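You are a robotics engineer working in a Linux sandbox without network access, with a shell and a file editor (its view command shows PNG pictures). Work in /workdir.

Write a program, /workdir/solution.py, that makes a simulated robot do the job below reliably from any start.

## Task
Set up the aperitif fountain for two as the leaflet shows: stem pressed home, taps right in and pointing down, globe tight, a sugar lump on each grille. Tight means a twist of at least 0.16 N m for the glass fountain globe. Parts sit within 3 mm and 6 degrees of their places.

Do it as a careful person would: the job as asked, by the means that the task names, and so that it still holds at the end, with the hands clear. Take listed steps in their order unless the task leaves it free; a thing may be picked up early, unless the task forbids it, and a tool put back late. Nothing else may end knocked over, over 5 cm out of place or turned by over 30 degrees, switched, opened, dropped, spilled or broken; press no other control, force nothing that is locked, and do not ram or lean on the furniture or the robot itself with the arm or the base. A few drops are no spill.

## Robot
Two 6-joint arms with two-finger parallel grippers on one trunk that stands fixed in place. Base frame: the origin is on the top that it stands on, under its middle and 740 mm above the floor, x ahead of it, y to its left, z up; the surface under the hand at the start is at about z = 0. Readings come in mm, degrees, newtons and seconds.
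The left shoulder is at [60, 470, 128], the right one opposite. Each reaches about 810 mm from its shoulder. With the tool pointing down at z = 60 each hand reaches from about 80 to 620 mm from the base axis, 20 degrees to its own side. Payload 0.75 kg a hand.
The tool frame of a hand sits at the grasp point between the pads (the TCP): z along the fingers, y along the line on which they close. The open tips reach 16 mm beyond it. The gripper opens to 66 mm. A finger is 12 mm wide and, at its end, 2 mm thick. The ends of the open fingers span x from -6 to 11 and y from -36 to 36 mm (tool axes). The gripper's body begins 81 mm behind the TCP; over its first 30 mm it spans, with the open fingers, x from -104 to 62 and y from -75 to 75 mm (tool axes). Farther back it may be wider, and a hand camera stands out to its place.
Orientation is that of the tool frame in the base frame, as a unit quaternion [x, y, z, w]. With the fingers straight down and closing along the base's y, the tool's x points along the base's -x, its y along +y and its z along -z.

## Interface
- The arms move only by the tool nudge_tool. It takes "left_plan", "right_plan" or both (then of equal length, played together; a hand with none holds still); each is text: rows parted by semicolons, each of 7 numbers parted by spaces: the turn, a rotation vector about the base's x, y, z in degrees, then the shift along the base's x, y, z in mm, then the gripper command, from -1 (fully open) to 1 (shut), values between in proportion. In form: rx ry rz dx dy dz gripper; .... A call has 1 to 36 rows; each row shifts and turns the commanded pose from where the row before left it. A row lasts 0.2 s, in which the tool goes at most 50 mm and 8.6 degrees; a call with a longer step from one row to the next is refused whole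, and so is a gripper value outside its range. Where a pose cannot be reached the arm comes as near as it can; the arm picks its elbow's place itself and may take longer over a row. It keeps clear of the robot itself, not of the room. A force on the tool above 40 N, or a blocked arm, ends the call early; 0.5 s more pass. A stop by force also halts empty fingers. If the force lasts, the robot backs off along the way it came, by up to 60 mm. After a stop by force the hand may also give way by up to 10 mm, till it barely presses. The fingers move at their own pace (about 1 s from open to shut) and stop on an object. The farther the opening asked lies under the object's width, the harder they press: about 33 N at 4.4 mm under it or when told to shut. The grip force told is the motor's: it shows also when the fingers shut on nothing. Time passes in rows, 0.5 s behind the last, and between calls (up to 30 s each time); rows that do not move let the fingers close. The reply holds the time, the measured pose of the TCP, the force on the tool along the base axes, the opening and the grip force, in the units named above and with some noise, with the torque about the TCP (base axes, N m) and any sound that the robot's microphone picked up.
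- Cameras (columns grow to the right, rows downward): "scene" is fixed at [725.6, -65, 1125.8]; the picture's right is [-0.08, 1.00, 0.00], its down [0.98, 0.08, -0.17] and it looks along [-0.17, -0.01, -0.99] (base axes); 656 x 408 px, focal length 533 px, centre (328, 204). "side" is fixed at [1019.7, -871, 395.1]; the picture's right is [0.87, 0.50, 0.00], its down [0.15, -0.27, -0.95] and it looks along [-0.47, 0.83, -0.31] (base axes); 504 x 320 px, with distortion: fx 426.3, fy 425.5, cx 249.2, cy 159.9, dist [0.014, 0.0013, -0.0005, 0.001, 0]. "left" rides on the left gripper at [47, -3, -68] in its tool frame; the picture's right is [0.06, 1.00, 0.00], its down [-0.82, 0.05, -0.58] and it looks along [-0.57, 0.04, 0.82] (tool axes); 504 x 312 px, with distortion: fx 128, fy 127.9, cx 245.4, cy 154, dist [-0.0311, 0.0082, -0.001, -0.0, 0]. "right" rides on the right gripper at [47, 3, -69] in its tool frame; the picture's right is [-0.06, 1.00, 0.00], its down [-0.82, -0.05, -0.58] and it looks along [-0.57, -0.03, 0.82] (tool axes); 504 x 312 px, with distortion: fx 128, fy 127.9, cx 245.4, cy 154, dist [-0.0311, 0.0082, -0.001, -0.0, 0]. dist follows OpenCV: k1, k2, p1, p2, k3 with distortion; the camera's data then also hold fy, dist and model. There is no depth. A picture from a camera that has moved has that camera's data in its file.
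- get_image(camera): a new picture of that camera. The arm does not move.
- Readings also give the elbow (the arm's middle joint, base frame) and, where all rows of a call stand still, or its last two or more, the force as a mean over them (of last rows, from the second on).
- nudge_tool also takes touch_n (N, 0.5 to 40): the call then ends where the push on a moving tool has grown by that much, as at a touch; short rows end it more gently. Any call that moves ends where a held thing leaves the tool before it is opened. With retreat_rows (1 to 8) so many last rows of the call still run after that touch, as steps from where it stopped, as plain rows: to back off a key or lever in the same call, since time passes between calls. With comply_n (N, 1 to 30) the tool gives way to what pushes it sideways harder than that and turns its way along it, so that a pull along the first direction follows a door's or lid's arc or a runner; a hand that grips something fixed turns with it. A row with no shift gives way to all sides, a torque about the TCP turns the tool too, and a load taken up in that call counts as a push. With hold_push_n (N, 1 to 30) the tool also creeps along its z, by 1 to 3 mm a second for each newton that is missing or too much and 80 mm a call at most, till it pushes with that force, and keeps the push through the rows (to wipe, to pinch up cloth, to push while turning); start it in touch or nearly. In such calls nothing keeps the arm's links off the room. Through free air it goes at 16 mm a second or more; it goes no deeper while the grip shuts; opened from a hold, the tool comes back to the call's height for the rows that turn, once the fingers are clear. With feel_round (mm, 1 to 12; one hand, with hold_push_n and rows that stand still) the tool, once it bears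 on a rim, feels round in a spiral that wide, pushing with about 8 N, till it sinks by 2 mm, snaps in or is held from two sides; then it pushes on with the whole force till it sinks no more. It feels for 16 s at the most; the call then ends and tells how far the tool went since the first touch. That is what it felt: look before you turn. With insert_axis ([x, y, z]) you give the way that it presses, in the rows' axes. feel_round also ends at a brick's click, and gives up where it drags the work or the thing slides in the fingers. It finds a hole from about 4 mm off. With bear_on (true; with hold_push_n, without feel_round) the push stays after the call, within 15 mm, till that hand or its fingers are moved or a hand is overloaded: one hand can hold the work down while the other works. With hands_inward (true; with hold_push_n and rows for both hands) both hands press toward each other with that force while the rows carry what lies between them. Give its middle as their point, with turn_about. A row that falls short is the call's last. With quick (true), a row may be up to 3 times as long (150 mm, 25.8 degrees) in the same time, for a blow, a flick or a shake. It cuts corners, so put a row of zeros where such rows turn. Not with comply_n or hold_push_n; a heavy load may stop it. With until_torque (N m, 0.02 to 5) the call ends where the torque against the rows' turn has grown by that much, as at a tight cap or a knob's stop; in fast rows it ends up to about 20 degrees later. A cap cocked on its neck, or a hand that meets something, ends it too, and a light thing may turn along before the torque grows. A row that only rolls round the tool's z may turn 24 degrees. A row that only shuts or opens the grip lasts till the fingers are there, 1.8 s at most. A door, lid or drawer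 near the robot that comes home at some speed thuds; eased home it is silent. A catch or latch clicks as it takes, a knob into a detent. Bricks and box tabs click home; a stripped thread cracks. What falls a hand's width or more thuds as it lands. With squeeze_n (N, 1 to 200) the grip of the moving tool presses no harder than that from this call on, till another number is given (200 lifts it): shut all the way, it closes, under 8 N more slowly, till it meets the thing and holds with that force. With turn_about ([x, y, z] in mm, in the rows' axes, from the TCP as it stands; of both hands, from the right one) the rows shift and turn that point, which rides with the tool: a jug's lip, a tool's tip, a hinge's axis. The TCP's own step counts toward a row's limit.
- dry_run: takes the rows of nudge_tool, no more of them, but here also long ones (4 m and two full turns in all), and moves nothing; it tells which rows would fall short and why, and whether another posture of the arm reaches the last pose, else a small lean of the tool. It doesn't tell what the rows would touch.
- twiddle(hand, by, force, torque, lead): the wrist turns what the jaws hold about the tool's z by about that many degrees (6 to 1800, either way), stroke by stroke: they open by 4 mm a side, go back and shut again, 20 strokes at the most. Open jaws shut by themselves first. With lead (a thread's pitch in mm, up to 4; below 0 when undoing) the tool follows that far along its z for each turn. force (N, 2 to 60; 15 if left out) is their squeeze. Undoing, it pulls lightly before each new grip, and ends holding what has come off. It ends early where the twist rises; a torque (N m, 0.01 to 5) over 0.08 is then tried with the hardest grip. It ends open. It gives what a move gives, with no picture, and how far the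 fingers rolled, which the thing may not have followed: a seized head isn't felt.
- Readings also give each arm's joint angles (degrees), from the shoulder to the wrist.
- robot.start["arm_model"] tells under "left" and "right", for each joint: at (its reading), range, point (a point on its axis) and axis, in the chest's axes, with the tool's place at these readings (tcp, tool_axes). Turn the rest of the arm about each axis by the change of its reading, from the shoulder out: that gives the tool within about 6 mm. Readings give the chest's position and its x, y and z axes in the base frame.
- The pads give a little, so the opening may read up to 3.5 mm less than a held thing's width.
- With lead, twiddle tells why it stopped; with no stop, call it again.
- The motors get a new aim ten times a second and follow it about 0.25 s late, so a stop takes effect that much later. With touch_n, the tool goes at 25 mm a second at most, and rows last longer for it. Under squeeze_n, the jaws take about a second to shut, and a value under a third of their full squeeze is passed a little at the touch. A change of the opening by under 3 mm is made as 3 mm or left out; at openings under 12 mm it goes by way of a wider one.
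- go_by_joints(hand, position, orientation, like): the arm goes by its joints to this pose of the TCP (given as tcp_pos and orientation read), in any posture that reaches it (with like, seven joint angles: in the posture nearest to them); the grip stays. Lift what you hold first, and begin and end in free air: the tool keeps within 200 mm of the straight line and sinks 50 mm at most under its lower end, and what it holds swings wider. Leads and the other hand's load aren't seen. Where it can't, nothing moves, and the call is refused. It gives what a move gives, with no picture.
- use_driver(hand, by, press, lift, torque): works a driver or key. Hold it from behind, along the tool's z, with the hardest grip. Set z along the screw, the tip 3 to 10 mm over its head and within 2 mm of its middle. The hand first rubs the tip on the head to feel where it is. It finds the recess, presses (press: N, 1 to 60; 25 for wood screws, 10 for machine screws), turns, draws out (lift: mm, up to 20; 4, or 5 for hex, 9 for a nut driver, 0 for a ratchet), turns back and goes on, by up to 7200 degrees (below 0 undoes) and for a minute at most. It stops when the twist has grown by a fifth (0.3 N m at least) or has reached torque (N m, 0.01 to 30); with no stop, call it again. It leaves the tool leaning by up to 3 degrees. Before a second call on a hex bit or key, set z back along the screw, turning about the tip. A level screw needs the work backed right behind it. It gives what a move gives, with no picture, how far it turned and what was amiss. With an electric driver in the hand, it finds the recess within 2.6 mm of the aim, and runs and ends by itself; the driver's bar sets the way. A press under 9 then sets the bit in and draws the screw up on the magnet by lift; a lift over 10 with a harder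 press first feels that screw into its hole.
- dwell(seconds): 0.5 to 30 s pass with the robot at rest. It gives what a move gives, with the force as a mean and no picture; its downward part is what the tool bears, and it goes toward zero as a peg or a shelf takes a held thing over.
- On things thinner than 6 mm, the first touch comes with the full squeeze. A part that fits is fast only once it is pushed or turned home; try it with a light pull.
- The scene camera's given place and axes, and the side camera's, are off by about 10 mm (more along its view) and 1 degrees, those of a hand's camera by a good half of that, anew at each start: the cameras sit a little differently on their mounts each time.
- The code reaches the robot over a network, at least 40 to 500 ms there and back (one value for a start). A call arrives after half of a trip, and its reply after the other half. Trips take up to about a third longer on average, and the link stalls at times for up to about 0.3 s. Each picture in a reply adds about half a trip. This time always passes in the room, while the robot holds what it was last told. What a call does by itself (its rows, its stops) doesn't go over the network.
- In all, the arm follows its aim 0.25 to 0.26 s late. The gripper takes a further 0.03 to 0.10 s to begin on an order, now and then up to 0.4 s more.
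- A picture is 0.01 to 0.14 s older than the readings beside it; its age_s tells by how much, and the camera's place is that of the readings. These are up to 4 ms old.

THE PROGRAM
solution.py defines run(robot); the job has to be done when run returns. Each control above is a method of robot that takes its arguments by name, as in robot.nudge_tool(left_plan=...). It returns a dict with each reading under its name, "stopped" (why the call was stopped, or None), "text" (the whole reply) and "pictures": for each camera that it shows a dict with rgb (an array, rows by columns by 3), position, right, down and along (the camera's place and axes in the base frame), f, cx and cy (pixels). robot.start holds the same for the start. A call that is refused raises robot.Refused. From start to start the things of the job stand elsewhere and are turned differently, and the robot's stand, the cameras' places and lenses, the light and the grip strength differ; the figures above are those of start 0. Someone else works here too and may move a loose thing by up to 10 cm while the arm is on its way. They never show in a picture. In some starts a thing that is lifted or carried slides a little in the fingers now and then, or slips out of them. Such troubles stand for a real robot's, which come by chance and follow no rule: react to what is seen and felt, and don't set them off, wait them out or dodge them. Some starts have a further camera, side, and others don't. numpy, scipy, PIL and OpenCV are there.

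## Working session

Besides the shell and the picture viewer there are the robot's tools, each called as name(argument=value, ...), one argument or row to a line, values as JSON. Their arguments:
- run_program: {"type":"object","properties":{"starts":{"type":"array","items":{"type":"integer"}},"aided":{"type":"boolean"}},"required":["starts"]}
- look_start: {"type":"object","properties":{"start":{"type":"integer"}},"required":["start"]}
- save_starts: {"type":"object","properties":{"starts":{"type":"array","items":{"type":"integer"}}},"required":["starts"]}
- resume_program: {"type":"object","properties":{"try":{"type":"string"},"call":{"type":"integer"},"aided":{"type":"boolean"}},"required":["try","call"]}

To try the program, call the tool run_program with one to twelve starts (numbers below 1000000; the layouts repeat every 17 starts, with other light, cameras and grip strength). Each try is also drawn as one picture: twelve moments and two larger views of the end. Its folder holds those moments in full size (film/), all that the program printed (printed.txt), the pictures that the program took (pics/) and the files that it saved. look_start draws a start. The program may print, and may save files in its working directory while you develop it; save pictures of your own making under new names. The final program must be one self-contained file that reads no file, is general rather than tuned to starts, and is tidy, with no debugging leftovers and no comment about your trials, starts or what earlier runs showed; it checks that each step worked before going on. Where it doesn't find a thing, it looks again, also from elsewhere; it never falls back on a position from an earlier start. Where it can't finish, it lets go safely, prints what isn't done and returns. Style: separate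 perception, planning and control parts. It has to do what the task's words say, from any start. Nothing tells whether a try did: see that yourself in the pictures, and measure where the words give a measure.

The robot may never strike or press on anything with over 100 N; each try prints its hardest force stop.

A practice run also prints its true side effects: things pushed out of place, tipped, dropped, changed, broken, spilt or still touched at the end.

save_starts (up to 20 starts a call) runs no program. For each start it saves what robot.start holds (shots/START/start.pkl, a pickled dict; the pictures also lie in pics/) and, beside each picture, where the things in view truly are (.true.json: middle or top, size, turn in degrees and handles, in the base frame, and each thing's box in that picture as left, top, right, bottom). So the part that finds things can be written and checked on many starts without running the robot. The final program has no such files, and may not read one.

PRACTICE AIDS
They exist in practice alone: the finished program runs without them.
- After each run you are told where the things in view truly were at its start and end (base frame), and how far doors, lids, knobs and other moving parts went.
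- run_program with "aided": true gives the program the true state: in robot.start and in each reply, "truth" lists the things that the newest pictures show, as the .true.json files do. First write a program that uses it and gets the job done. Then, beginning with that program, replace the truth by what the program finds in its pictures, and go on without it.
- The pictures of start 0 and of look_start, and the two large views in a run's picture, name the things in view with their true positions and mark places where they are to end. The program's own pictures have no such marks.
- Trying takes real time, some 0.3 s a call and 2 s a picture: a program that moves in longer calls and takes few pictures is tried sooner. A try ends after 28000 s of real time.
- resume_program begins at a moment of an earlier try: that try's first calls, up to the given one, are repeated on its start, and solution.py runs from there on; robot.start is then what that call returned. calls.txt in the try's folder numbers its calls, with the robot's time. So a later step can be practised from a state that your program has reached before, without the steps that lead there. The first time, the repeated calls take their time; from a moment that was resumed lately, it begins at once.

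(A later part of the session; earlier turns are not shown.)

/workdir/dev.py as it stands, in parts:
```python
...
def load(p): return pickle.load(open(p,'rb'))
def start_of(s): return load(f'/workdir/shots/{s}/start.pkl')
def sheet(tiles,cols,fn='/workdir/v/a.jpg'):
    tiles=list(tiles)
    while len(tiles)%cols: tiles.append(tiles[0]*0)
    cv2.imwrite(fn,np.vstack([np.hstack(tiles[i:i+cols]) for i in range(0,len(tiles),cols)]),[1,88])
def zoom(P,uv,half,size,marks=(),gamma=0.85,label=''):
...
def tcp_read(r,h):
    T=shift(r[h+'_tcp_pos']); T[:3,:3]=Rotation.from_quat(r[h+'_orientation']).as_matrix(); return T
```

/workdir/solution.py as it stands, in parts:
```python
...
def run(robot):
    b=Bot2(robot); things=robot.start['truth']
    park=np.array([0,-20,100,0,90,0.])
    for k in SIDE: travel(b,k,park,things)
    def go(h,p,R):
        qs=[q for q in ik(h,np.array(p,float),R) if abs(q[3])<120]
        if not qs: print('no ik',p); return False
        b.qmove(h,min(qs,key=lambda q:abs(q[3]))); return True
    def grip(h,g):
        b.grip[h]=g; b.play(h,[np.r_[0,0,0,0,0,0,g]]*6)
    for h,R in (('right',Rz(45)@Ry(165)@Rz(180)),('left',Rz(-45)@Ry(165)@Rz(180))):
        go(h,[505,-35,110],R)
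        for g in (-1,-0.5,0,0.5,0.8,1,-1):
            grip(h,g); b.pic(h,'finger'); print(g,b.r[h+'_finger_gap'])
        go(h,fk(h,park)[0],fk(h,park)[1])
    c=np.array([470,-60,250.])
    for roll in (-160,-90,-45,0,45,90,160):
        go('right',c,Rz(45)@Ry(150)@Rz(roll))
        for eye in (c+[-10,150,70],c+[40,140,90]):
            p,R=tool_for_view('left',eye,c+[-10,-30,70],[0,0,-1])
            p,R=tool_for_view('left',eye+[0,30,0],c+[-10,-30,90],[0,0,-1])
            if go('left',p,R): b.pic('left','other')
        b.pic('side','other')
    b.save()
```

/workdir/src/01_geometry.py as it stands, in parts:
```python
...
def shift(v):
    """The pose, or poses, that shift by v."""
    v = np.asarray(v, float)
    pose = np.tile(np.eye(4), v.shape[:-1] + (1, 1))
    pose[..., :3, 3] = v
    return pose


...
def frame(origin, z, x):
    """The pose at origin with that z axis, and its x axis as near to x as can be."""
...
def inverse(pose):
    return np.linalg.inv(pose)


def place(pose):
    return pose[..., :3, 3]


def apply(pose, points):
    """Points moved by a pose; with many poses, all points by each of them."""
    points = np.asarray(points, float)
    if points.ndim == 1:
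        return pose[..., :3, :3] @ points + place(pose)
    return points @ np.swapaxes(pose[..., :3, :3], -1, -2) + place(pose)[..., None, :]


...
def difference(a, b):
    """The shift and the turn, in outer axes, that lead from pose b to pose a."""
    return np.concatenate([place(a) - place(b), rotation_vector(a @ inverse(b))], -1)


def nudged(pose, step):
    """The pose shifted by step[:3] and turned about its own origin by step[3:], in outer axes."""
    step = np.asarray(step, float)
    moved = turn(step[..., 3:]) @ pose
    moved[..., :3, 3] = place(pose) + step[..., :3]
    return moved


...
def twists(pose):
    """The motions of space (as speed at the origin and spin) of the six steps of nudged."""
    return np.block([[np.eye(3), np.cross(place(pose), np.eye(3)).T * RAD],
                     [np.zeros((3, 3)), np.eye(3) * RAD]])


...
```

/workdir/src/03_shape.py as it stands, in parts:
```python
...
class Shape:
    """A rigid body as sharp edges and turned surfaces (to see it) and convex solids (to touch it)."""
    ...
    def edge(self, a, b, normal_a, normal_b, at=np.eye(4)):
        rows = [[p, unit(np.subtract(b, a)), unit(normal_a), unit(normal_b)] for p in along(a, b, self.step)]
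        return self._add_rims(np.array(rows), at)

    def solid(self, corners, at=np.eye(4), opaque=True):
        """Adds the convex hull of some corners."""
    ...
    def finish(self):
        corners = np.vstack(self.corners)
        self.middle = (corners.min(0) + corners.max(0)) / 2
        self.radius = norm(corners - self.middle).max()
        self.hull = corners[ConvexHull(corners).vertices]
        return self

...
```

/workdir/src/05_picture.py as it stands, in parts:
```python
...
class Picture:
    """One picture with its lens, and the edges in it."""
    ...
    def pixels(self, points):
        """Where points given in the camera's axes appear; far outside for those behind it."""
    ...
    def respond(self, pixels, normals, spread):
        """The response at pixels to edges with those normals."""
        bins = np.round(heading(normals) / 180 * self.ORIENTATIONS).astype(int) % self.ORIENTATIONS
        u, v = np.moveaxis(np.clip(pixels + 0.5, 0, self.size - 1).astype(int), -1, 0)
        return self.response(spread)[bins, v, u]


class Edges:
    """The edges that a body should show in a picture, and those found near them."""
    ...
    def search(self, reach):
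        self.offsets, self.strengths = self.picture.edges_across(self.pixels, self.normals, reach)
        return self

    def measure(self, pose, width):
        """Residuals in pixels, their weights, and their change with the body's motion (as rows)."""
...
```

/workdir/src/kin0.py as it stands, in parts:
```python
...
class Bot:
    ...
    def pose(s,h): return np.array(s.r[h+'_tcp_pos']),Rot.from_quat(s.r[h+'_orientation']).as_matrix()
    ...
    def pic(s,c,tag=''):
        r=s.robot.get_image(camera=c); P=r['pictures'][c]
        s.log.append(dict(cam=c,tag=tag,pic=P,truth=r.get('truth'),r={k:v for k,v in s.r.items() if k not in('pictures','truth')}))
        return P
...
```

```bash
cd /workdir; cat > ba.py <<'EOF'
exec(open('/workdir/dev.py').read())
from scipy.spatial import cKDTree
_counts={}; _cur=[None,0]
def sample_count(length,step):
    if _cur[0] is None: return max(1,int(round(length/step)))
    k=(_cur[0],_cur[1]); _cur[1]+=1
    return _counts.setdefault(k,max(1,int(round(length/step))))
def built(fn,par,tag):
    _cur[:]=[tag,0]; s=fn(par); _cur[0]=None; return s
def cem(score,sig,rounds=((6,600),(4,500),(2,400),(1,300)),rng=np.random.default_rng(0)):
    mu=np.zeros(len(sig)); C=np.diag(np.square(sig))
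    for spread,n in rounds:
        for k in range(2):
            S=rng.multivariate_normal(mu,C,n); S[0]=mu; v=score(S,spread); e=S[np.argsort(-v)[:n//15]]
            mu=e.mean(0); C=np.cov(e.T)*1.3+np.diag(np.square(sig))*2e-4
    return mu,score(mu[None],1)[0]
def cam_search(P,bodies,sig,blockers=()):
    E=[(Edges(P,s,T,blockers,4),T) for s,T in bodies]
    pts=np.vstack([apply(T,e.local) for e,T in E]); nn=np.vstack([e.normals for e,T in E])
    def score(S,spread): return P.respond(P.pixels(apply(inverse(nudged(P.pose,S)),pts)),nn,spread).mean(1)
    mu,v=cem(score,sig); P.pose=nudged(P.pose,mu); return v
def adjust(cams,items,poses,builders,pars,free,rounds=((5,2.5),(3,1.5),(2,0.8),(2,0.6)),campri=None,posepri=None,verbose=True):
    """cams: list of lists of pictures sharing one pose; items: (cam idx, picture, kind, pose key or fixed pose, blockers)"""
    names=[(k,n) for k in free for n in free[k]]; keys=list(poses)
    nc=len(cams)*6; no=nc+6*len(keys); N=no+len(names)
    cam0=[c[0].pose.copy() for c in cams]; pose0={k:v.copy() for k,v in poses.items()}; par0={k:dict(v) for k,v in pars.items()}
    for reach,width in rounds:
        _counts.clear(); shapes={k:built(builders[k],pars[k],k) for k in builders}
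        pert={(k,n):built(builders[k],{**pars[k],n:pars[k][n]+0.05},k) for k,n in names}
        data=[]
        for ci,P,kind,key,bl in items:
            T=poses[key] if isinstance(key,str) else key
            b=[(shapes[s] if isinstance(s,str) else s,poses[t] if isinstance(t,str) else t) for s,t in bl]
            e=Edges(P,shapes[kind],T,b)
            if e.count<3: continue
            e.search(reach); eye=apply(inverse(T),place(P.pose)); D={}
            for j,(k,n) in enumerate(names):
                if k==kind:
                    o=pert[k,n].outline(eye)[0]; d,i=cKDTree(o).query(e.local); D[j]=np.where(d[:,None]<0.25,(o[i]-e.local)/0.05,0)
            data.append((ci,e,key,D,kind))
        for it in range(3):
            H=np.zeros((N,N)); g=np.zeros(N); st={}
            for ci,e,key,D,kind in data:
                T=poses[key] if isinstance(key,str) else key
                r,w,W=e.measure(T,width); idx=list(range(6*ci,6*ci+6)); J=[-W@twists(e.picture.pose)]
                if isinstance(key,str): k=keys.index(key); idx+=list(range(nc+6*k,nc+6*k+6)); J.append(W@twists(T))
                for j,d in D.items(): idx.append(no+j); J.append(((d@T[:3,:3].T)*W[:,:3]).sum(1)[:,None])
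                J=np.hstack(J); w=w/0.25; H[np.ix_(idx,idx)]+=J.T@(J*w[:,None]); g[idx]+=J.T@(w*r)
                a=st.setdefault(kind,[0,0,0]); a[0]+=(w*r*r).sum(); a[1]+=w.sum(); a[2]+=len(w)*4
            for i,c in enumerate(cams):
                s=np.array(campri if campri is not None else [10,10,10,4,4,4.]); sl=slice(6*i,6*i+6); H[sl,sl]+=np.diag(1/s**2); g[sl]-=difference(c[0].pose,cam0[i])/s**2
            for i,k in enumerate(keys):
                s=np.array((posepri or {}).get(k,[3,3,3,3,3,3.])); sl=slice(nc+6*i,nc+6*i+6); H[sl,sl]+=np.diag(1/s**2); g[sl]-=difference(poses[k],pose0[k])/s**2
            for j,(k,n) in enumerate(names): H[no+j,no+j]+=1/9; g[no+j]-=(pars[k][n]-par0[k][n])/9
            C=np.linalg.inv(H); x=C@g
            for i,c in enumerate(cams):
                T=nudged(c[0].pose,x[6*i:6*i+6])
                for P in c: P.pose=T
            for i,k in enumerate(keys): poses[k]=nudged(poses[k],x[nc+6*i:nc+6*i+6])
            for j,(k,n) in enumerate(names): pars[k][n]+=x[no+j]
            for ci,e,key,D,kind in data:
                for j,d in D.items(): e.local=e.local+d*x[no+j]
        if verbose: print({k:(round(np.sqrt(a[0]/a[1]),2),round(a[1]/a[2],2)) for k,a in st.items()})
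    if verbose:
        for k in free: print(k,{n:'%.2f~%.2f'%(pars[k][n],np.sqrt(C[no+names.index((k,n)),no+names.index((k,n))])) for n in free[k]})
    return {k:builders[k](pars[k]) for k in builders}
EOF
cat > fit_finger.py <<'EOF'
exec(open('/workdir/ba.py').read())
par=dict(tx0=-2.9,tx1=6.5,tz=16,ty=0.3,to=2.3,bx=-23.5,by=7.8,bz=-55,kx=18,ko=23.7,kz=-38,cx=16.5,cz=-52.5,cr=10,co=27,ax=0,ay=2.5,az=-3.3,wx=-18.5,wy=7.7,wz=-56.3,ex=19,fx=-22.6,fy=8.2)
def finger(p,s):
    m=np.array([1,s,1.]); S=Shape(1.0); V=lambda *a:np.array(a)*m
    S.edge(V(p['tx0'],p['ty'],p['tz']),V(p['bx'],p['by'],p['bz']),V(0,-1,0),-X)
    S.edge(V(p['tx1'],p['to'],p['tz']),V(p['kx'],p['ko'],p['kz']),X+Z,V(0,1,0))
    S.edge(V(p['tx0'],p['ty'],p['tz']),V(p['tx1'],p['ty'],p['tz']),V(0,-1,0),Z)
    S.edge(V(p['ax'],p['ay'],p['az']),V(p['wx'],p['wy'],p['wz']),V(0,-1,0),X)
    S.edge(V(p['fx'],p['fy'],-61),V(p['fx'],p['fy'],-72),V(0,-1,0),-X)
    arc=[V(p['cx']+p['cr']*np.cos(a),p['co'],p['cz']+p['cr']*np.sin(a)) for a in np.radians(np.linspace(-40,25,9))]
    for a,b in zip(arc,arc[1:]): S.edge(a,b,X,V(0,1,0))
    T=frame(V(p['cx'],0,p['cz']),V(0,1,0),X); n=len(S.rims)
    rows=[[apply(T,Z*z),T[:3,2],[p['cr'],1,0]] for z in np.arange(20,26.)]; S.limbs=np.array(rows)
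    S.solid(np.array([[0,0,-300],[1,0,-300],[0,1,-300],[0,0,-301.]]))
    o=S.outline
    def outline(eye):
        a,b,c=o(eye); k=~((np.abs(b[:,1])>0.99)&(a[:,2]<p['cz'])); return a[k],b[k],c[k]
    S.outline=outline
    return S.finish()
class Pair:
    def __init__(s,p): s.f=[finger(p,1),finger(p,-1)]
builders={}
L=load('/workdir/runs/007_start0/log.pkl'); groups=[]
def mk(h,pic,r):
    P=Picture(h,pic); P.pose=inverse(tcp_read(r,h))@P.pose; P.gap=r[h+'_finger_gap']; return P
groups=[[mk('right',L[i]['pic'],L[i]['r']) for i in range(0,5)],[mk('left',L[i]['pic'],L[i]['r']) for i in range(7,12)]]
for s in range(1,17):
    d=start_of(s)
    for h in('left','right'): groups.append([mk(h,d['pictures'][h],d)])
def both(gap):
    def f(p):
        a,b=finger(p,1),finger(p,-1); S=Shape(1.0); S.solid(np.array([[0,0,-300],[1,0,-300],[0,1,-300],[0,0,-301.]])); S.finish()
        def outline(eye):
            A=a.outline(eye-Y*gap/2); B=b.outline(eye+Y*gap/2)
            return np.vstack([A[0]+Y*gap/2,B[0]-Y*gap/2]),np.vstack([A[1],B[1]]),np.r_[A[2],B[2]]
        S.outline=outline; return S
    return f
given=[g[0].pose.copy() for g in groups]
for g in groups:
    P=g[0]; P.rgb=255*(P.rgb/255)**0.6; 
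    S=both(P.gap)(par); best=None
    for k in range(3):
        P.pose=given[groups.index(g)]; v=cam_search(P,[(S,np.eye(4))],[6,6,6,.3,.3,.3]); v=cam_search(P,[(S,np.eye(4))],[2,2,2,.3,.3,.3])
        if best is None or v>best[0]: best=(v,P.pose)
    for Q in g: Q.pose=best[1]
class Multi:
    pass
def build_all(p):
    a,b=finger(p,1),finger(p,-1); return a,b
builders={'a':lambda p:finger(p,1),'b':lambda p:finger(p,-1)}
def sym(p):
    a=finger(p,1); o=a.outline
    def outline(eye):
        if eye[1]>500:
            e=(eye-Y*1000)*[1,-1,1]; A=o(e); return A[0]*[1,-1,1]+Y*1000,A[1]*[1,-1,1],A[2]
        return o(eye)
    a.outline=outline; return a
items=[(i,P,'f',shift(Y*P.gap/2) if s>0 else shift(-Y*(P.gap/2+1000)),[]) for i,g in enumerate(groups) for P in g for s in(1,-1)]
pars={'f':par}
adjust(groups,items,{},{'f':sym},pars,{'f':[k for k in par if k not in('bz','kz','az','wz','ex')]},rounds=((6,3),(5,2.5),(3,1.5),(3,1),(2,0.8),(2,0.6)),campri=[8,8,8,.6,.6,.6])
D=np.array([difference(g[0].pose,T) for g,T in zip(groups,given)])
print(D.mean(0),D.std(0)); print(np.array([np.r_[place(g[0].pose),d[3:]] for g,d in zip(groups,D)])[:10])
print(np.array([place(g[0].pose) for g in groups]).std(0))
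t=[]
for g in groups[:2]+groups[5:7]:
    P=g[0]; S=both(P.gap)(par); e=Edges(P,S,np.eye(4)); t.append(zoom(P,(245,215),200,(800,400),[(e.pixels,(0,255,0))],0.7))
sheet(t,2)
EOF
python3 fit_finger.py
```

```text
{'f': (np.float64(1.11), np.float64(0.58))}
{'f': (np.float64(0.74), np.float64(0.58))}
{'f': (np.float64(0.43), np.float64(0.58))}
{'f': (np.float64(0.3), np.float64(0.55))}
{'f': (np.float64(0.23), np.float64(0.53))}
{'f': (np.float64(0.18), np.float64(0.51))}
f {'tx0': '0.96~0.93', 'tx1': '6.68~2.99', 'tz': '12.08~1.11', 'ty': '0.32~0.07', 'to': '2.30~3.00', 'bx': '-18.20~0.94', 'by': '5.72~0.10', 'kx': '18.00~3.00', 'ko': '23.70~3.00', 'cx': '15.84~0.92', 'cz': '-53.21~1.09', 'cr': '11.12~0.08', 'co': '26.22~0.05', 'ax': '-3.46~0.95', 'ay': '1.55~0.12', 'wx': '-18.76~0.95', 'wy': '5.94~0.11', 'fx': '-22.59~0.92', 'fy': '7.72~0.06'}
[ 3.45  1.26 -7.53  0.48 -1.09  0.35] [4.62 4.52 5.46 1.08 2.03 1.2 ]
[[ 54.52   6.77 -81.64   0.44   5.98  -0.48]
 [ 53.31  -2.97 -77.39  -0.14   5.47  -0.38]
 [ 47.72 -12.31 -68.53  -0.15  -2.06  -1.64]
 [ 48.45   0.29 -67.62   0.17  -1.55   0.88]
 [ 57.27  -5.49 -83.99   0.29  -1.81  -0.12]
 [ 52.76   6.79 -77.78   2.38   0.64   1.68]
 [ 52.94  -7.36 -68.88  -0.59  -2.59  -1.07]
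 [ 58.17  -1.94 -83.37   0.43  -2.15  -0.3 ]
 [ 45.03  -2.43 -69.94  -0.8   -1.99   0.08]
 [ 46.88  11.56 -79.85   1.3   -0.04   1.51]]
[4.19 5.86 5.49]
```

View /workdir/v/a.jpg

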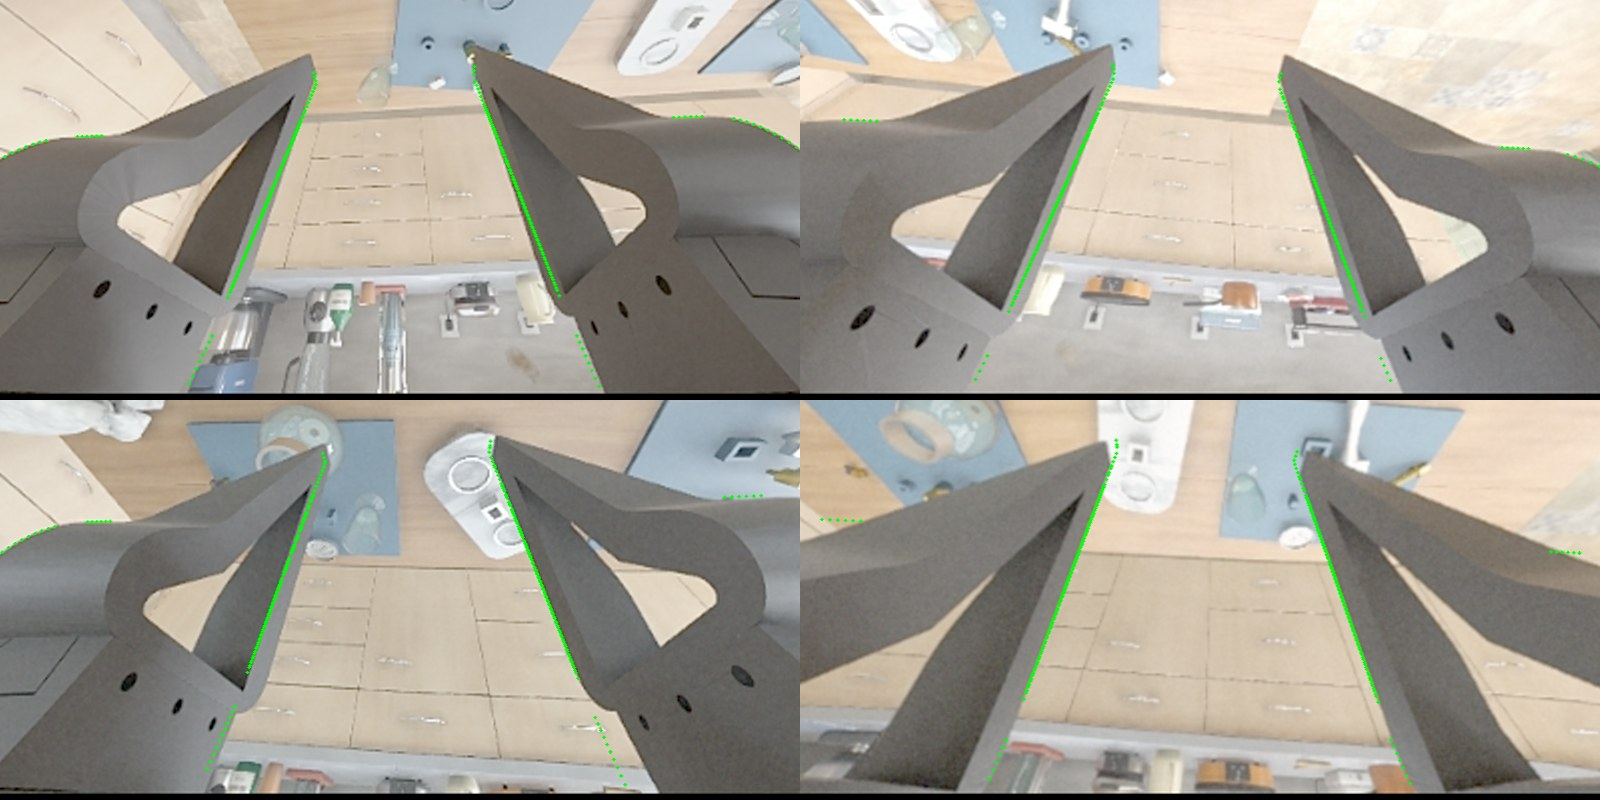

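```bash
cd /workdir; ls; ls src runs; wc -l src/* *.py
```

```text
ba.py
crop.py
dev.py
fit_finger.py
pics
runs
shots
solution.py
src
start0
tools_show.py
v
runs:
002_start0
003_start16
004_start3
005_start16
006_start16
007_start0

src:
01_geometry.py
02_arm.py
03_shape.py
05_picture.py
kin0.py
  127 src/01_geometry.py
   69 src/02_arm.py
  140 src/03_shape.py
  136 src/05_picture.py
  129 src/kin0.py
   66 ba.py
   19 crop.py
   20 dev.py
   67 fit_finger.py
  153 solution.py
   12 tools_show.py
  938 total
```

```bash
cd /workdir; cat src/01_geometry.py src/02_arm.py src/03_shape.py src/05_picture.py
```

```text
"""Sets up the aperitif fountain in the order of its leaflet.

Stem, glasses, grilles, sugar lumps, taps, keys and globe are put on the plinth one after the
other. The file has four parts:

  models      the arms, the grippers and the parts, as geometry
  perception  finds the parts and keeps track of them and of the hands' true places
  planning    chooses grips, postures and paths that reach and that touch nothing
  control     moves the soft arms exactly, and does and checks the steps of the job

Lengths are in mm, angles in degrees unless a name says otherwise, poses are 4 x 4 matrices.
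"""
import itertools

import cv2
import numpy as np
from scipy.spatial import ConvexHull
from scipy.spatial.transform import Rotation

# ======================================================================================
# Models
# ======================================================================================

X, Y, Z = np.eye(3)
RAD = np.pi / 180


def unit(v):
    v = np.asarray(v, float)
    return v / np.maximum(np.linalg.norm(v, axis=-1, keepdims=True), 1e-12)


def norm(v):
    return np.linalg.norm(v, axis=-1)


def shift(v):
    """The pose, or poses, that shift by v."""
    v = np.asarray(v, float)
    pose = np.tile(np.eye(4), v.shape[:-1] + (1, 1))
    pose[..., :3, 3] = v
    return pose


def turn(axis, angle=1.0):
    """The pose, or poses, that turn about the origin by the rotation vector axis * angle."""
    vector = np.asarray(axis, float) * np.asarray(angle, float)[..., None]
    pose = shift(np.zeros_like(vector))
    matrices = Rotation.from_rotvec(vector.reshape(-1, 3), degrees=True).as_matrix()
    pose[..., :3, :3] = matrices.reshape(vector.shape + (3,))
    return pose


def turn_about(point, axis, angle=1.0):
    return shift(point) @ turn(axis, angle) @ shift(-np.asarray(point))


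def frame(origin, z, x):
    """The pose at origin with that z axis, and its x axis as near to x as can be."""
    z = unit(z)
    y = unit(np.cross(z, x))
    pose = shift(np.broadcast_to(origin, y.shape))
    pose[..., :3, 0], pose[..., :3, 1], pose[..., :3, 2] = np.cross(y, z), y, z
    return pose


def inverse(pose):
    return np.linalg.inv(pose)


def place(pose):
    return pose[..., :3, 3]


def apply(pose, points):
    """Points moved by a pose; with many poses, all points by each of them."""
    points = np.asarray(points, float)
    if points.ndim == 1:
        return pose[..., :3, :3] @ points + place(pose)
    return points @ np.swapaxes(pose[..., :3, :3], -1, -2) + place(pose)[..., None, :]


def rotation_vector(pose):
    matrices = pose[..., :3, :3]
    vectors = Rotation.from_matrix(matrices.reshape(-1, 3, 3)).as_rotvec(degrees=True)
    return vectors.reshape(matrices.shape[:-1])


def difference(a, b):
    """The shift and the turn, in outer axes, that lead from pose b to pose a."""
    return np.concatenate([place(a) - place(b), rotation_vector(a @ inverse(b))], -1)


def nudged(pose, step):
    """The pose shifted by step[:3] and turned about its own origin by step[3:], in outer axes."""
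    step = np.asarray(step, float)
    moved = turn(step[..., 3:]) @ pose
    moved[..., :3, 3] = place(pose) + step[..., :3]
    return moved


def distance(a, b):
    """How far two poses are apart, in mm and in degrees."""
    d = difference(a, b)
    return norm(d[..., :3]), norm(d[..., 3:])


def angle_between(a, b):
    return np.arccos(np.clip((unit(a) * unit(b)).sum(-1), -1, 1)) / RAD


def heading(v):
    return np.arctan2(v[..., 1], v[..., 0]) / RAD


def twists(pose):
    """The motions of space (as speed at the origin and spin) of the six steps of nudged."""
    return np.block([[np.eye(3), np.cross(place(pose), np.eye(3)).T * RAD],
                     [np.zeros((3, 3)), np.eye(3) * RAD]])


def carried(pose):
    """The matrix that takes motions of space from the axes of a pose to the outer axes."""
    r = pose[:3, :3]
    return np.block([[r, np.cross(place(pose), r.T).T], [np.zeros((3, 3)), r]])


class Arm:
    """The six joints of one arm: waist, shoulder, elbow, forearm roll, wrist pitch, wrist roll."""

    def __init__(self, start, hand):
        model = start["arm_model"][hand]
        used = [i for i, axis in enumerate(model["axis"]) if norm(axis) > 0]
        points = np.array(model["point"])[used] + start["chest position"]
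        tcp = np.add(model["tcp"], start["chest position"])
        self.hand = hand
        self.sense = np.sign(model["axis"][0][2])
        self.limits = np.array(model["range"])[used]
        self.shoulder = points[1]
        self.upper, self.fore = norm(points[2] - points[1]), norm(points[4] - points[2])
        self.tool = norm(tcp - points[4])
        self.bend = angle_between(points[2] - points[1], Z) - model["at"][used[1]]

    def links(self, q):
        """The poses of the six links, each on its joint's axis, and of the TCP."""
        q = np.moveaxis(np.asarray(q, float), -1, 0)
        waist = shift(self.shoulder) @ turn(Z, self.sense * q[0])
        upper = waist @ turn(Y, q[1] + self.bend)
        elbow = upper @ shift(Z * self.upper) @ turn(Y, q[2] - self.bend)
        fore = elbow @ shift(Z * self.fore) @ turn(Z, self.sense * q[3])
        wrist = fore @ turn(Y, q[4])
        hand = wrist @ turn(Z, self.sense * q[5])
        return waist, upper, elbow, fore, wrist, hand, hand @ shift(Z * self.tool)

    def tcp(self, q):
        return self.links(q)[-1]

    def joint_twists(self, q):
        """The motion of space for one degree of each joint, as columns."""
        axes = (self.sense * Z, Y, Y, self.sense * Z, Y, self.sense * Z)
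        spins = np.array([link[:3, :3] @ axis for link, axis in zip(self.links(q), axes)])
        origins = np.array([place(link) for link in self.links(q)[:6]])
        return np.hstack([np.cross(origins, spins), spins]).T * RAD

    def solve(self, poses):
        """Both postures (wrist bent down, wrist bent up) for each pose; NaN where there is none."""
        wrist = place(poses) - poses[..., :3, 2] * self.tool - self.shoulder
        span = norm(wrist)
        reached = span < self.upper + self.fore
        slope = angle_between(wrist, Z)

        def corner(near, far):
            return np.arccos(np.clip((near ** 2 + span ** 2 - far ** 2) / (2 * near * span), -1, 1)) / RAD

        waist = heading(wrist)
        shoulder = slope - corner(self.upper, self.fore) - self.bend
        forearm = slope + corner(self.fore, self.upper)
        m = np.swapaxes(turn(Z, waist) @ turn(Y, forearm), -1, -2) @ poses
        postures = []
        for side in (1, -1):
            pitch = side * np.arccos(np.clip(m[..., 2, 2], -1, 1)) / RAD
            roll = np.arctan2(side * m[..., 1, 2], side * m[..., 0, 2]) / RAD
            spin = np.arctan2(side * m[..., 2, 1], -side * m[..., 2, 0]) / RAD
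            q = np.stack([self.sense * waist, shoulder, forearm - shoulder,
                          self.sense * roll, pitch, self.sense * spin], -1)
            inside = reached & np.all((q > self.limits[:, 0]) & (q < self.limits[:, 1]), -1)
            postures.append(np.where(inside[..., None], q, np.nan))
        return np.stack(postures)

    def nearest(self, poses, like):
        """For each pose the posture that is nearest to like."""
        both = self.solve(poses)
        apart = np.nan_to_num(np.abs(both - like).sum(-1), nan=np.inf)
        return np.where((apart[0] <= apart[1])[..., None], both[0], both[1])


def along(a, b, step):
    """Points spread evenly between a and b, without the ends."""
    count = sample_count(norm(np.subtract(b, a)), step)
    return np.add(a, np.outer((np.arange(count) + 0.5) / count, np.subtract(b, a)))


def sample_count(length, step):
    return max(1, int(round(length / step)))


def rectangle(length, width):
    return np.array([[1, 1], [-1, 1], [-1, -1], [1, -1]]) * [length / 2, width / 2]


def circle(radius, count):
    angles = (np.arange(count) + 0.5) * 2 * np.pi / count
    return radius * np.stack([np.cos(angles), np.sin(angles), np.zeros(count)], 1)


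class Shape:
    """A rigid body as sharp edges and turned surfaces (to see it) and convex solids (to touch it)."""

    SIDES = 12

    def __init__(self, step):
        self.step = step
        self.rims = np.zeros((0, 4, 3))     # point, tangent and the normals of both faces
        self.limbs = np.zeros((0, 3, 3))    # centre, axis and (radius, normal outward, normal along)
        self.planes = np.zeros((0, self.SIDES + 2, 4))
        self.opaque = np.zeros(0, bool)
        self.corners = []

    def edge(self, a, b, normal_a, normal_b, at=np.eye(4)):
        rows = [[p, unit(np.subtract(b, a)), unit(normal_a), unit(normal_b)] for p in along(a, b, self.step)]
        return self._add_rims(np.array(rows), at)

    def solid(self, corners, at=np.eye(4), opaque=True):
        """Adds the convex hull of some corners."""
        corners = apply(at, corners)
        planes = ConvexHull(corners).equations
        planes = planes[np.unique(planes.round(3), axis=0, return_index=True)[1]]
        width = max(len(planes), self.planes.shape[1])
        self.planes = np.concatenate([self.planes[:, np.arange(width) % self.planes.shape[1]],
                                      planes[None, np.arange(width) % len(planes)]])
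        self.opaque = np.append(self.opaque, opaque)
        self.corners.append(corners)
        return self

    def prism(self, outline, low, high, at=np.eye(4)):
        """Adds an upright prism over a convex outline that runs anticlockwise."""
        ring = np.column_stack([outline, np.zeros(len(outline))])
        following = np.roll(ring, -1, 0)
        walls = unit(np.cross(following - ring, Z))
        for a, b, wall, before in zip(ring, following, walls, np.roll(walls, 1, 0)):
            self.edge(a + low * Z, b + low * Z, wall, -Z, at).edge(a + high * Z, b + high * Z, wall, Z, at)
            if angle_between(wall, before) > 40:
                self.edge(a + low * Z, a + high * Z, wall, before, at)
        return self.solid(np.vstack([ring + low * Z, ring + high * Z]), at)

    def box(self, length, width, low, high, at=np.eye(4)):
        return self.prism(rectangle(length, width), low, high, at)

    def mouth(self, outline, at):
        """Adds the rim of a hole in a face; at is the hole's middle with z out of the face."""
        ring = np.column_stack([np.asarray(outline)[:, :2], np.zeros(len(outline))])
        for a, b in zip(ring, np.roll(ring, -1, 0)):
            self.edge(a, b, Z, Z, at)
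        return self

    def turned(self, profile, at=np.eye(4), opaque=True):
        """Adds a body of revolution about z; the profile of (radius, z) runs up its outside."""
        profile = np.array(profile, float)
        runs = np.diff(profile, axis=0)
        normals = unit(np.stack([runs[:, 1], -runs[:, 0]], 1))
        for (radius, z), a, b in zip(profile[1:], normals, normals[1:]):
            if a @ b < np.cos(32 * RAD):
                out = circle(1, max(10, sample_count(2 * np.pi * radius, self.step)))
                faces = [out * n[0] + Z * n[1] for n in (a, b)]
                self._add_rims(np.stack([out * radius + Z * z, np.cross(Z, out), *faces], 1), at)
        for a, b, normal in zip(profile, profile[1:], normals):
            if normal[0] > 0.01:
                rows = [[apply(at, Z * z), at[:3, 2], [radius, *normal]] for radius, z in along(a, b, self.step)]
                self.limbs = np.concatenate([self.limbs, rows])
                self.solid(np.vstack([circle(r, self.SIDES) + Z * z for r, z in (a, b)]), at, opaque)
        return self

    def _add_rims(self, rows, at):
        rows = rows @ at[:3, :3].T
        rows[:, 0] += place(at)
        self.rims = np.concatenate([self.rims, rows])
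        return self

    def finish(self):
        corners = np.vstack(self.corners)
        self.middle = (corners.min(0) + corners.max(0)) / 2
        self.radius = norm(corners - self.middle).max()
        self.hull = corners[ConvexHull(corners).vertices]
        return self

    def clearance(self, points):
        """How far points in the shape's own axes lie outside it; never too much."""
        flat = points.reshape(-1, 3)
        heights = flat @ self.planes[..., :3].reshape(-1, 3).T + self.planes[..., 3].ravel()
        return heights.reshape(len(flat), *self.planes.shape[:2]).max(2).min(1).reshape(points.shape[:-1])

    def hides(self, eye, points, slack=0.35):
        """Which points, in the shape's own axes, it hides from the eye."""
        planes = self.planes[self.opaque]
        if not len(planes) or not len(points):
            return np.zeros(len(points), bool)
        start = planes[..., :3] @ eye + planes[..., 3] + slack
        rate = ((points - eye) @ planes[..., :3].reshape(-1, 3).T).reshape(-1, *start.shape)
        crossing = -start / np.where(np.abs(rate) < 1e-9, 1e-9, rate)
        enter = np.where(rate <= -1e-9, crossing, 0).max(2)
        leave = np.where(rate > -1e-9, crossing, 1).min(2)
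        return (enter < leave).any(1)

    def outline(self, eye):
        """The edges seen from an eye in the shape's own axes: points, tangents, which are contours."""
        point, tangent, face_a, face_b = np.moveaxis(self.rims, 1, 0)
        view = unit(eye - point)
        facing = np.stack([(face_a * view).sum(1), (face_b * view).sum(1)])
        shown = facing.max(0) > 0.05
        points, tangents, contours = [point[shown]], [tangent[shown]], [facing.min(0)[shown] < 0.05]
        centre, axis, (radius, outward, lengthwise) = self.limbs[:, 0], self.limbs[:, 1], self.limbs[:, 2].T
        height = ((eye - centre) * axis).sum(1)
        radial = eye - centre - axis * height[:, None]
        cosine = (radius - lengthwise * height / outward) / np.maximum(norm(radial), 1e-6)
        shown = np.abs(cosine) < 0.97
        sine = np.sqrt(np.maximum(1 - cosine ** 2, 0))
        for side in (1, -1):
            out = unit(radial) * cosine[:, None] + np.cross(axis, unit(radial)) * side * sine[:, None]
            points.append((centre + out * radius[:, None])[shown])
            tangents.append((axis * outward[:, None] - out * lengthwise[:, None])[shown])
            contours.append(np.ones(shown.sum(), bool))
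        points, tangents, contours = np.vstack(points), np.vstack(tangents), np.concatenate(contours)
        shown = ~self.hides(eye, points)
        return points[shown], tangents[shown], contours[shown]


# ======================================================================================
# Perception
# ======================================================================================

class Picture:
    """One picture with its lens, and the edges in it."""

    ORIENTATIONS = 8

    def __init__(self, camera, data):
        self.camera = camera
        self.rgb = np.asarray(data["rgb"], np.float32)
        self.size = np.array(self.rgb.shape[1::-1])
        self.focal = np.array([data["f"], data.get("fy", data["f"])])
        self.centre = np.array([data["cx"], data["cy"]]) - 0.5
        self.lens = np.asarray(data.get("dist", np.zeros(5)), float)
        self.pose = frame(data["position"], data["along"], data["right"])
        self.smooth = cv2.GaussianBlur(self.rgb, (0, 0), 0.6)
        self._responses = {}

    def pixels(self, points):
        """Where points given in the camera's axes appear; far outside for those behind it."""
        depth = np.maximum(points[..., 2], 1e-3)
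        x, y = np.clip(points[..., 0] / depth, -4, 4), np.clip(points[..., 1] / depth, -4, 4)
        k1, k2, p1, p2, _ = self.lens
        r2 = x * x + y * y
        bent = 1 + r2 * (k1 + k2 * r2)
        u = x * bent + 2 * p1 * x * y + p2 * (r2 + 2 * x * x)
        v = y * bent + 2 * p2 * x * y + p1 * (r2 + 2 * y * y)
        return np.stack([u, v], -1) * self.focal + self.centre

    def project(self, points):
        return self.pixels(apply(inverse(self.pose), points))

    def rays(self, pixels):
        """The directions, in outer axes, in which pixels look."""
        pixels = np.asarray(pixels, float)
        flat = (pixels - self.centre) / self.focal
        ones = np.ones(flat.shape[:-1] + (1,))
        for _ in range(6):
            flat = flat + 0.9 * (pixels - self.pixels(np.concatenate([flat, ones], -1))) / self.focal
        return unit(np.concatenate([flat, ones], -1)) @ self.pose[:3, :3].T

    def on_plane(self, pixels, z):
        rays = self.rays(pixels)
        return place(self.pose) + rays * ((z - self.pose[2, 3]) / np.minimum(rays[..., 2:], -1e-3))

    def inside(self, pixels, margin=3):
        return np.all((pixels > margin) & (pixels < self.size - 1 - margin), -1)

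    def sample(self, image, pixels):
        """An image's values at pixels of any shape."""
        flat = pixels.reshape(-1, 2).astype(np.float32)
        grid = np.resize(flat, (len(flat) // 512 + 1, 512, 2))
        values = cv2.remap(image, grid, None, cv2.INTER_LINEAR, borderMode=cv2.BORDER_REPLICATE)
        return values.reshape(-1, *image.shape[2:])[:len(flat)].reshape(pixels.shape[:-1] + image.shape[2:])

    def edges_across(self, pixels, normals, reach, count=4):
        """The strongest edges across each pixel: their offsets along its normal, and their strengths."""
        steps = np.arange(-reach - 1, reach + 1.01, 0.5)
        sideways = np.stack([-normals[:, 1], normals[:, 0]], 1)
        line = pixels[:, None] + steps[:, None] * normals[:, None]
        before, middle, after = (self.sample(self.smooth, line + s * sideways[:, None]) for s in (-1, 0, 1))
        profile = (before + middle + after) / 3
        slope = norm(profile[:, 2:] - profile[:, :-2])
        askew = norm(after - before)[:, 1:-1] / 2
        left, peak, right = slope[:, :-2], slope[:, 1:-1], slope[:, 2:]
        strength = np.where((peak >= left) & (peak > right), peak - 1.2 * askew[:, 1:-1], 0)
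        offsets = steps[2:-2] + 0.25 * (right - left) / np.maximum(2 * peak - left - right, 1e-3)
        best = np.argsort(-strength, 1)[:, :count]
        return np.take_along_axis(offsets, best, 1), np.maximum(np.take_along_axis(strength, best, 1), 0)

    def response(self, spread):
        """For each orientation and pixel, how sure it is that such an edge lies within spread of it."""
        if spread not in self._responses:
            if spread == 0:
                dx, dy = (cv2.Sobel(self.smooth, cv2.CV_32F, *order, scale=0.125) for order in ((1, 0), (0, 1)))
                angles = np.arange(self.ORIENTATIONS) * np.pi / self.ORIENTATIONS
                slopes = np.stack([norm(dx * np.cos(a) + dy * np.sin(a)) for a in angles]).astype(np.float32)
                clear = np.maximum(slopes - 1.5 * np.roll(slopes, self.ORIENTATIONS // 2, 0) - 1.5, 0)
                maps = clear / (clear + 6)
            else:
                disc = cv2.getStructuringElement(cv2.MORPH_ELLIPSE, (2 * spread + 1,) * 2)
                maps = np.stack([cv2.GaussianBlur(cv2.dilate(m, disc), (0, 0), 0.6 * spread) for m in self.response(0)])
            maps[:, [0, -1]] = maps[:, :, [0, -1]] = maps.mean()
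            self._responses[spread] = maps
        return self._responses[spread]

    def respond(self, pixels, normals, spread):
        """The response at pixels to edges with those normals."""
        bins = np.round(heading(normals) / 180 * self.ORIENTATIONS).astype(int) % self.ORIENTATIONS
        u, v = np.moveaxis(np.clip(pixels + 0.5, 0, self.size - 1).astype(int), -1, 0)
        return self.response(spread)[bins, v, u]


class Edges:
    """The edges that a body should show in a picture, and those found near them."""

    def __init__(self, picture, shape, pose, blockers=(), spacing=2.0):
        eye = place(picture.pose)
        self.picture = picture
        points, tangents, contours = shape.outline(apply(inverse(pose), eye))
        local, points, tangents = points, apply(pose, points), tangents @ pose[:3, :3].T
        pixels = picture.project(points)
        runs = (picture.project(points + 0.1 * tangents) - pixels) / 0.1
        lengths = norm(runs) * shape.step
        keep = picture.inside(pixels) & (np.cumsum(np.minimum(lengths / spacing, 1)) % 1 < lengths / spacing)
        for other, at in blockers:
            middle = apply(at, other.middle) - eye
            rays = points - eye
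            nearest = rays * np.clip(rays @ middle / (rays * rays).sum(1), 0, 1)[:, None]
            test = keep & (norm(nearest - middle) < other.radius)
            keep[test] = ~other.hides(apply(inverse(at), eye), apply(inverse(at), points[test]), slack=0.1)
        self.local, self.pixels, self.contours = local[keep], pixels[keep], contours[keep]
        self.normals = unit(runs[keep] @ [[0, 1], [-1, 0]])
        self.count = keep.sum()

    def search(self, reach):
        self.offsets, self.strengths = self.picture.edges_across(self.pixels, self.normals, reach)
        return self

    def measure(self, pose, width):
        """Residuals in pixels, their weights, and their change with the body's motion (as rows)."""
        points = apply(pose, self.local)
        probes = self.picture.project(np.vstack([points + 0.05 * d for d in (0 * X, X, Y, Z)]))
        across = ((probes.reshape(4, -1, 2) - self.pixels) * self.normals).sum(2)
        pull = (across[1:] - across[0]).T / 0.05
        misses = self.offsets - across[0][:, None]
        trust = self.strengths ** 2 / (self.strengths ** 2 + 36)
        merit = trust * np.sqrt(self.strengths) * np.exp(-0.5 * (misses / width) ** 2)
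        rows, best = np.arange(self.count), merit.argmax(1)
        residuals = misses[rows, best]
        weights = trust[rows, best] / (1 + (residuals / width) ** 2) ** 2 * np.where(self.contours, 1, 0.6)
        return residuals, weights, np.hstack([pull, np.cross(points, pull)])
```

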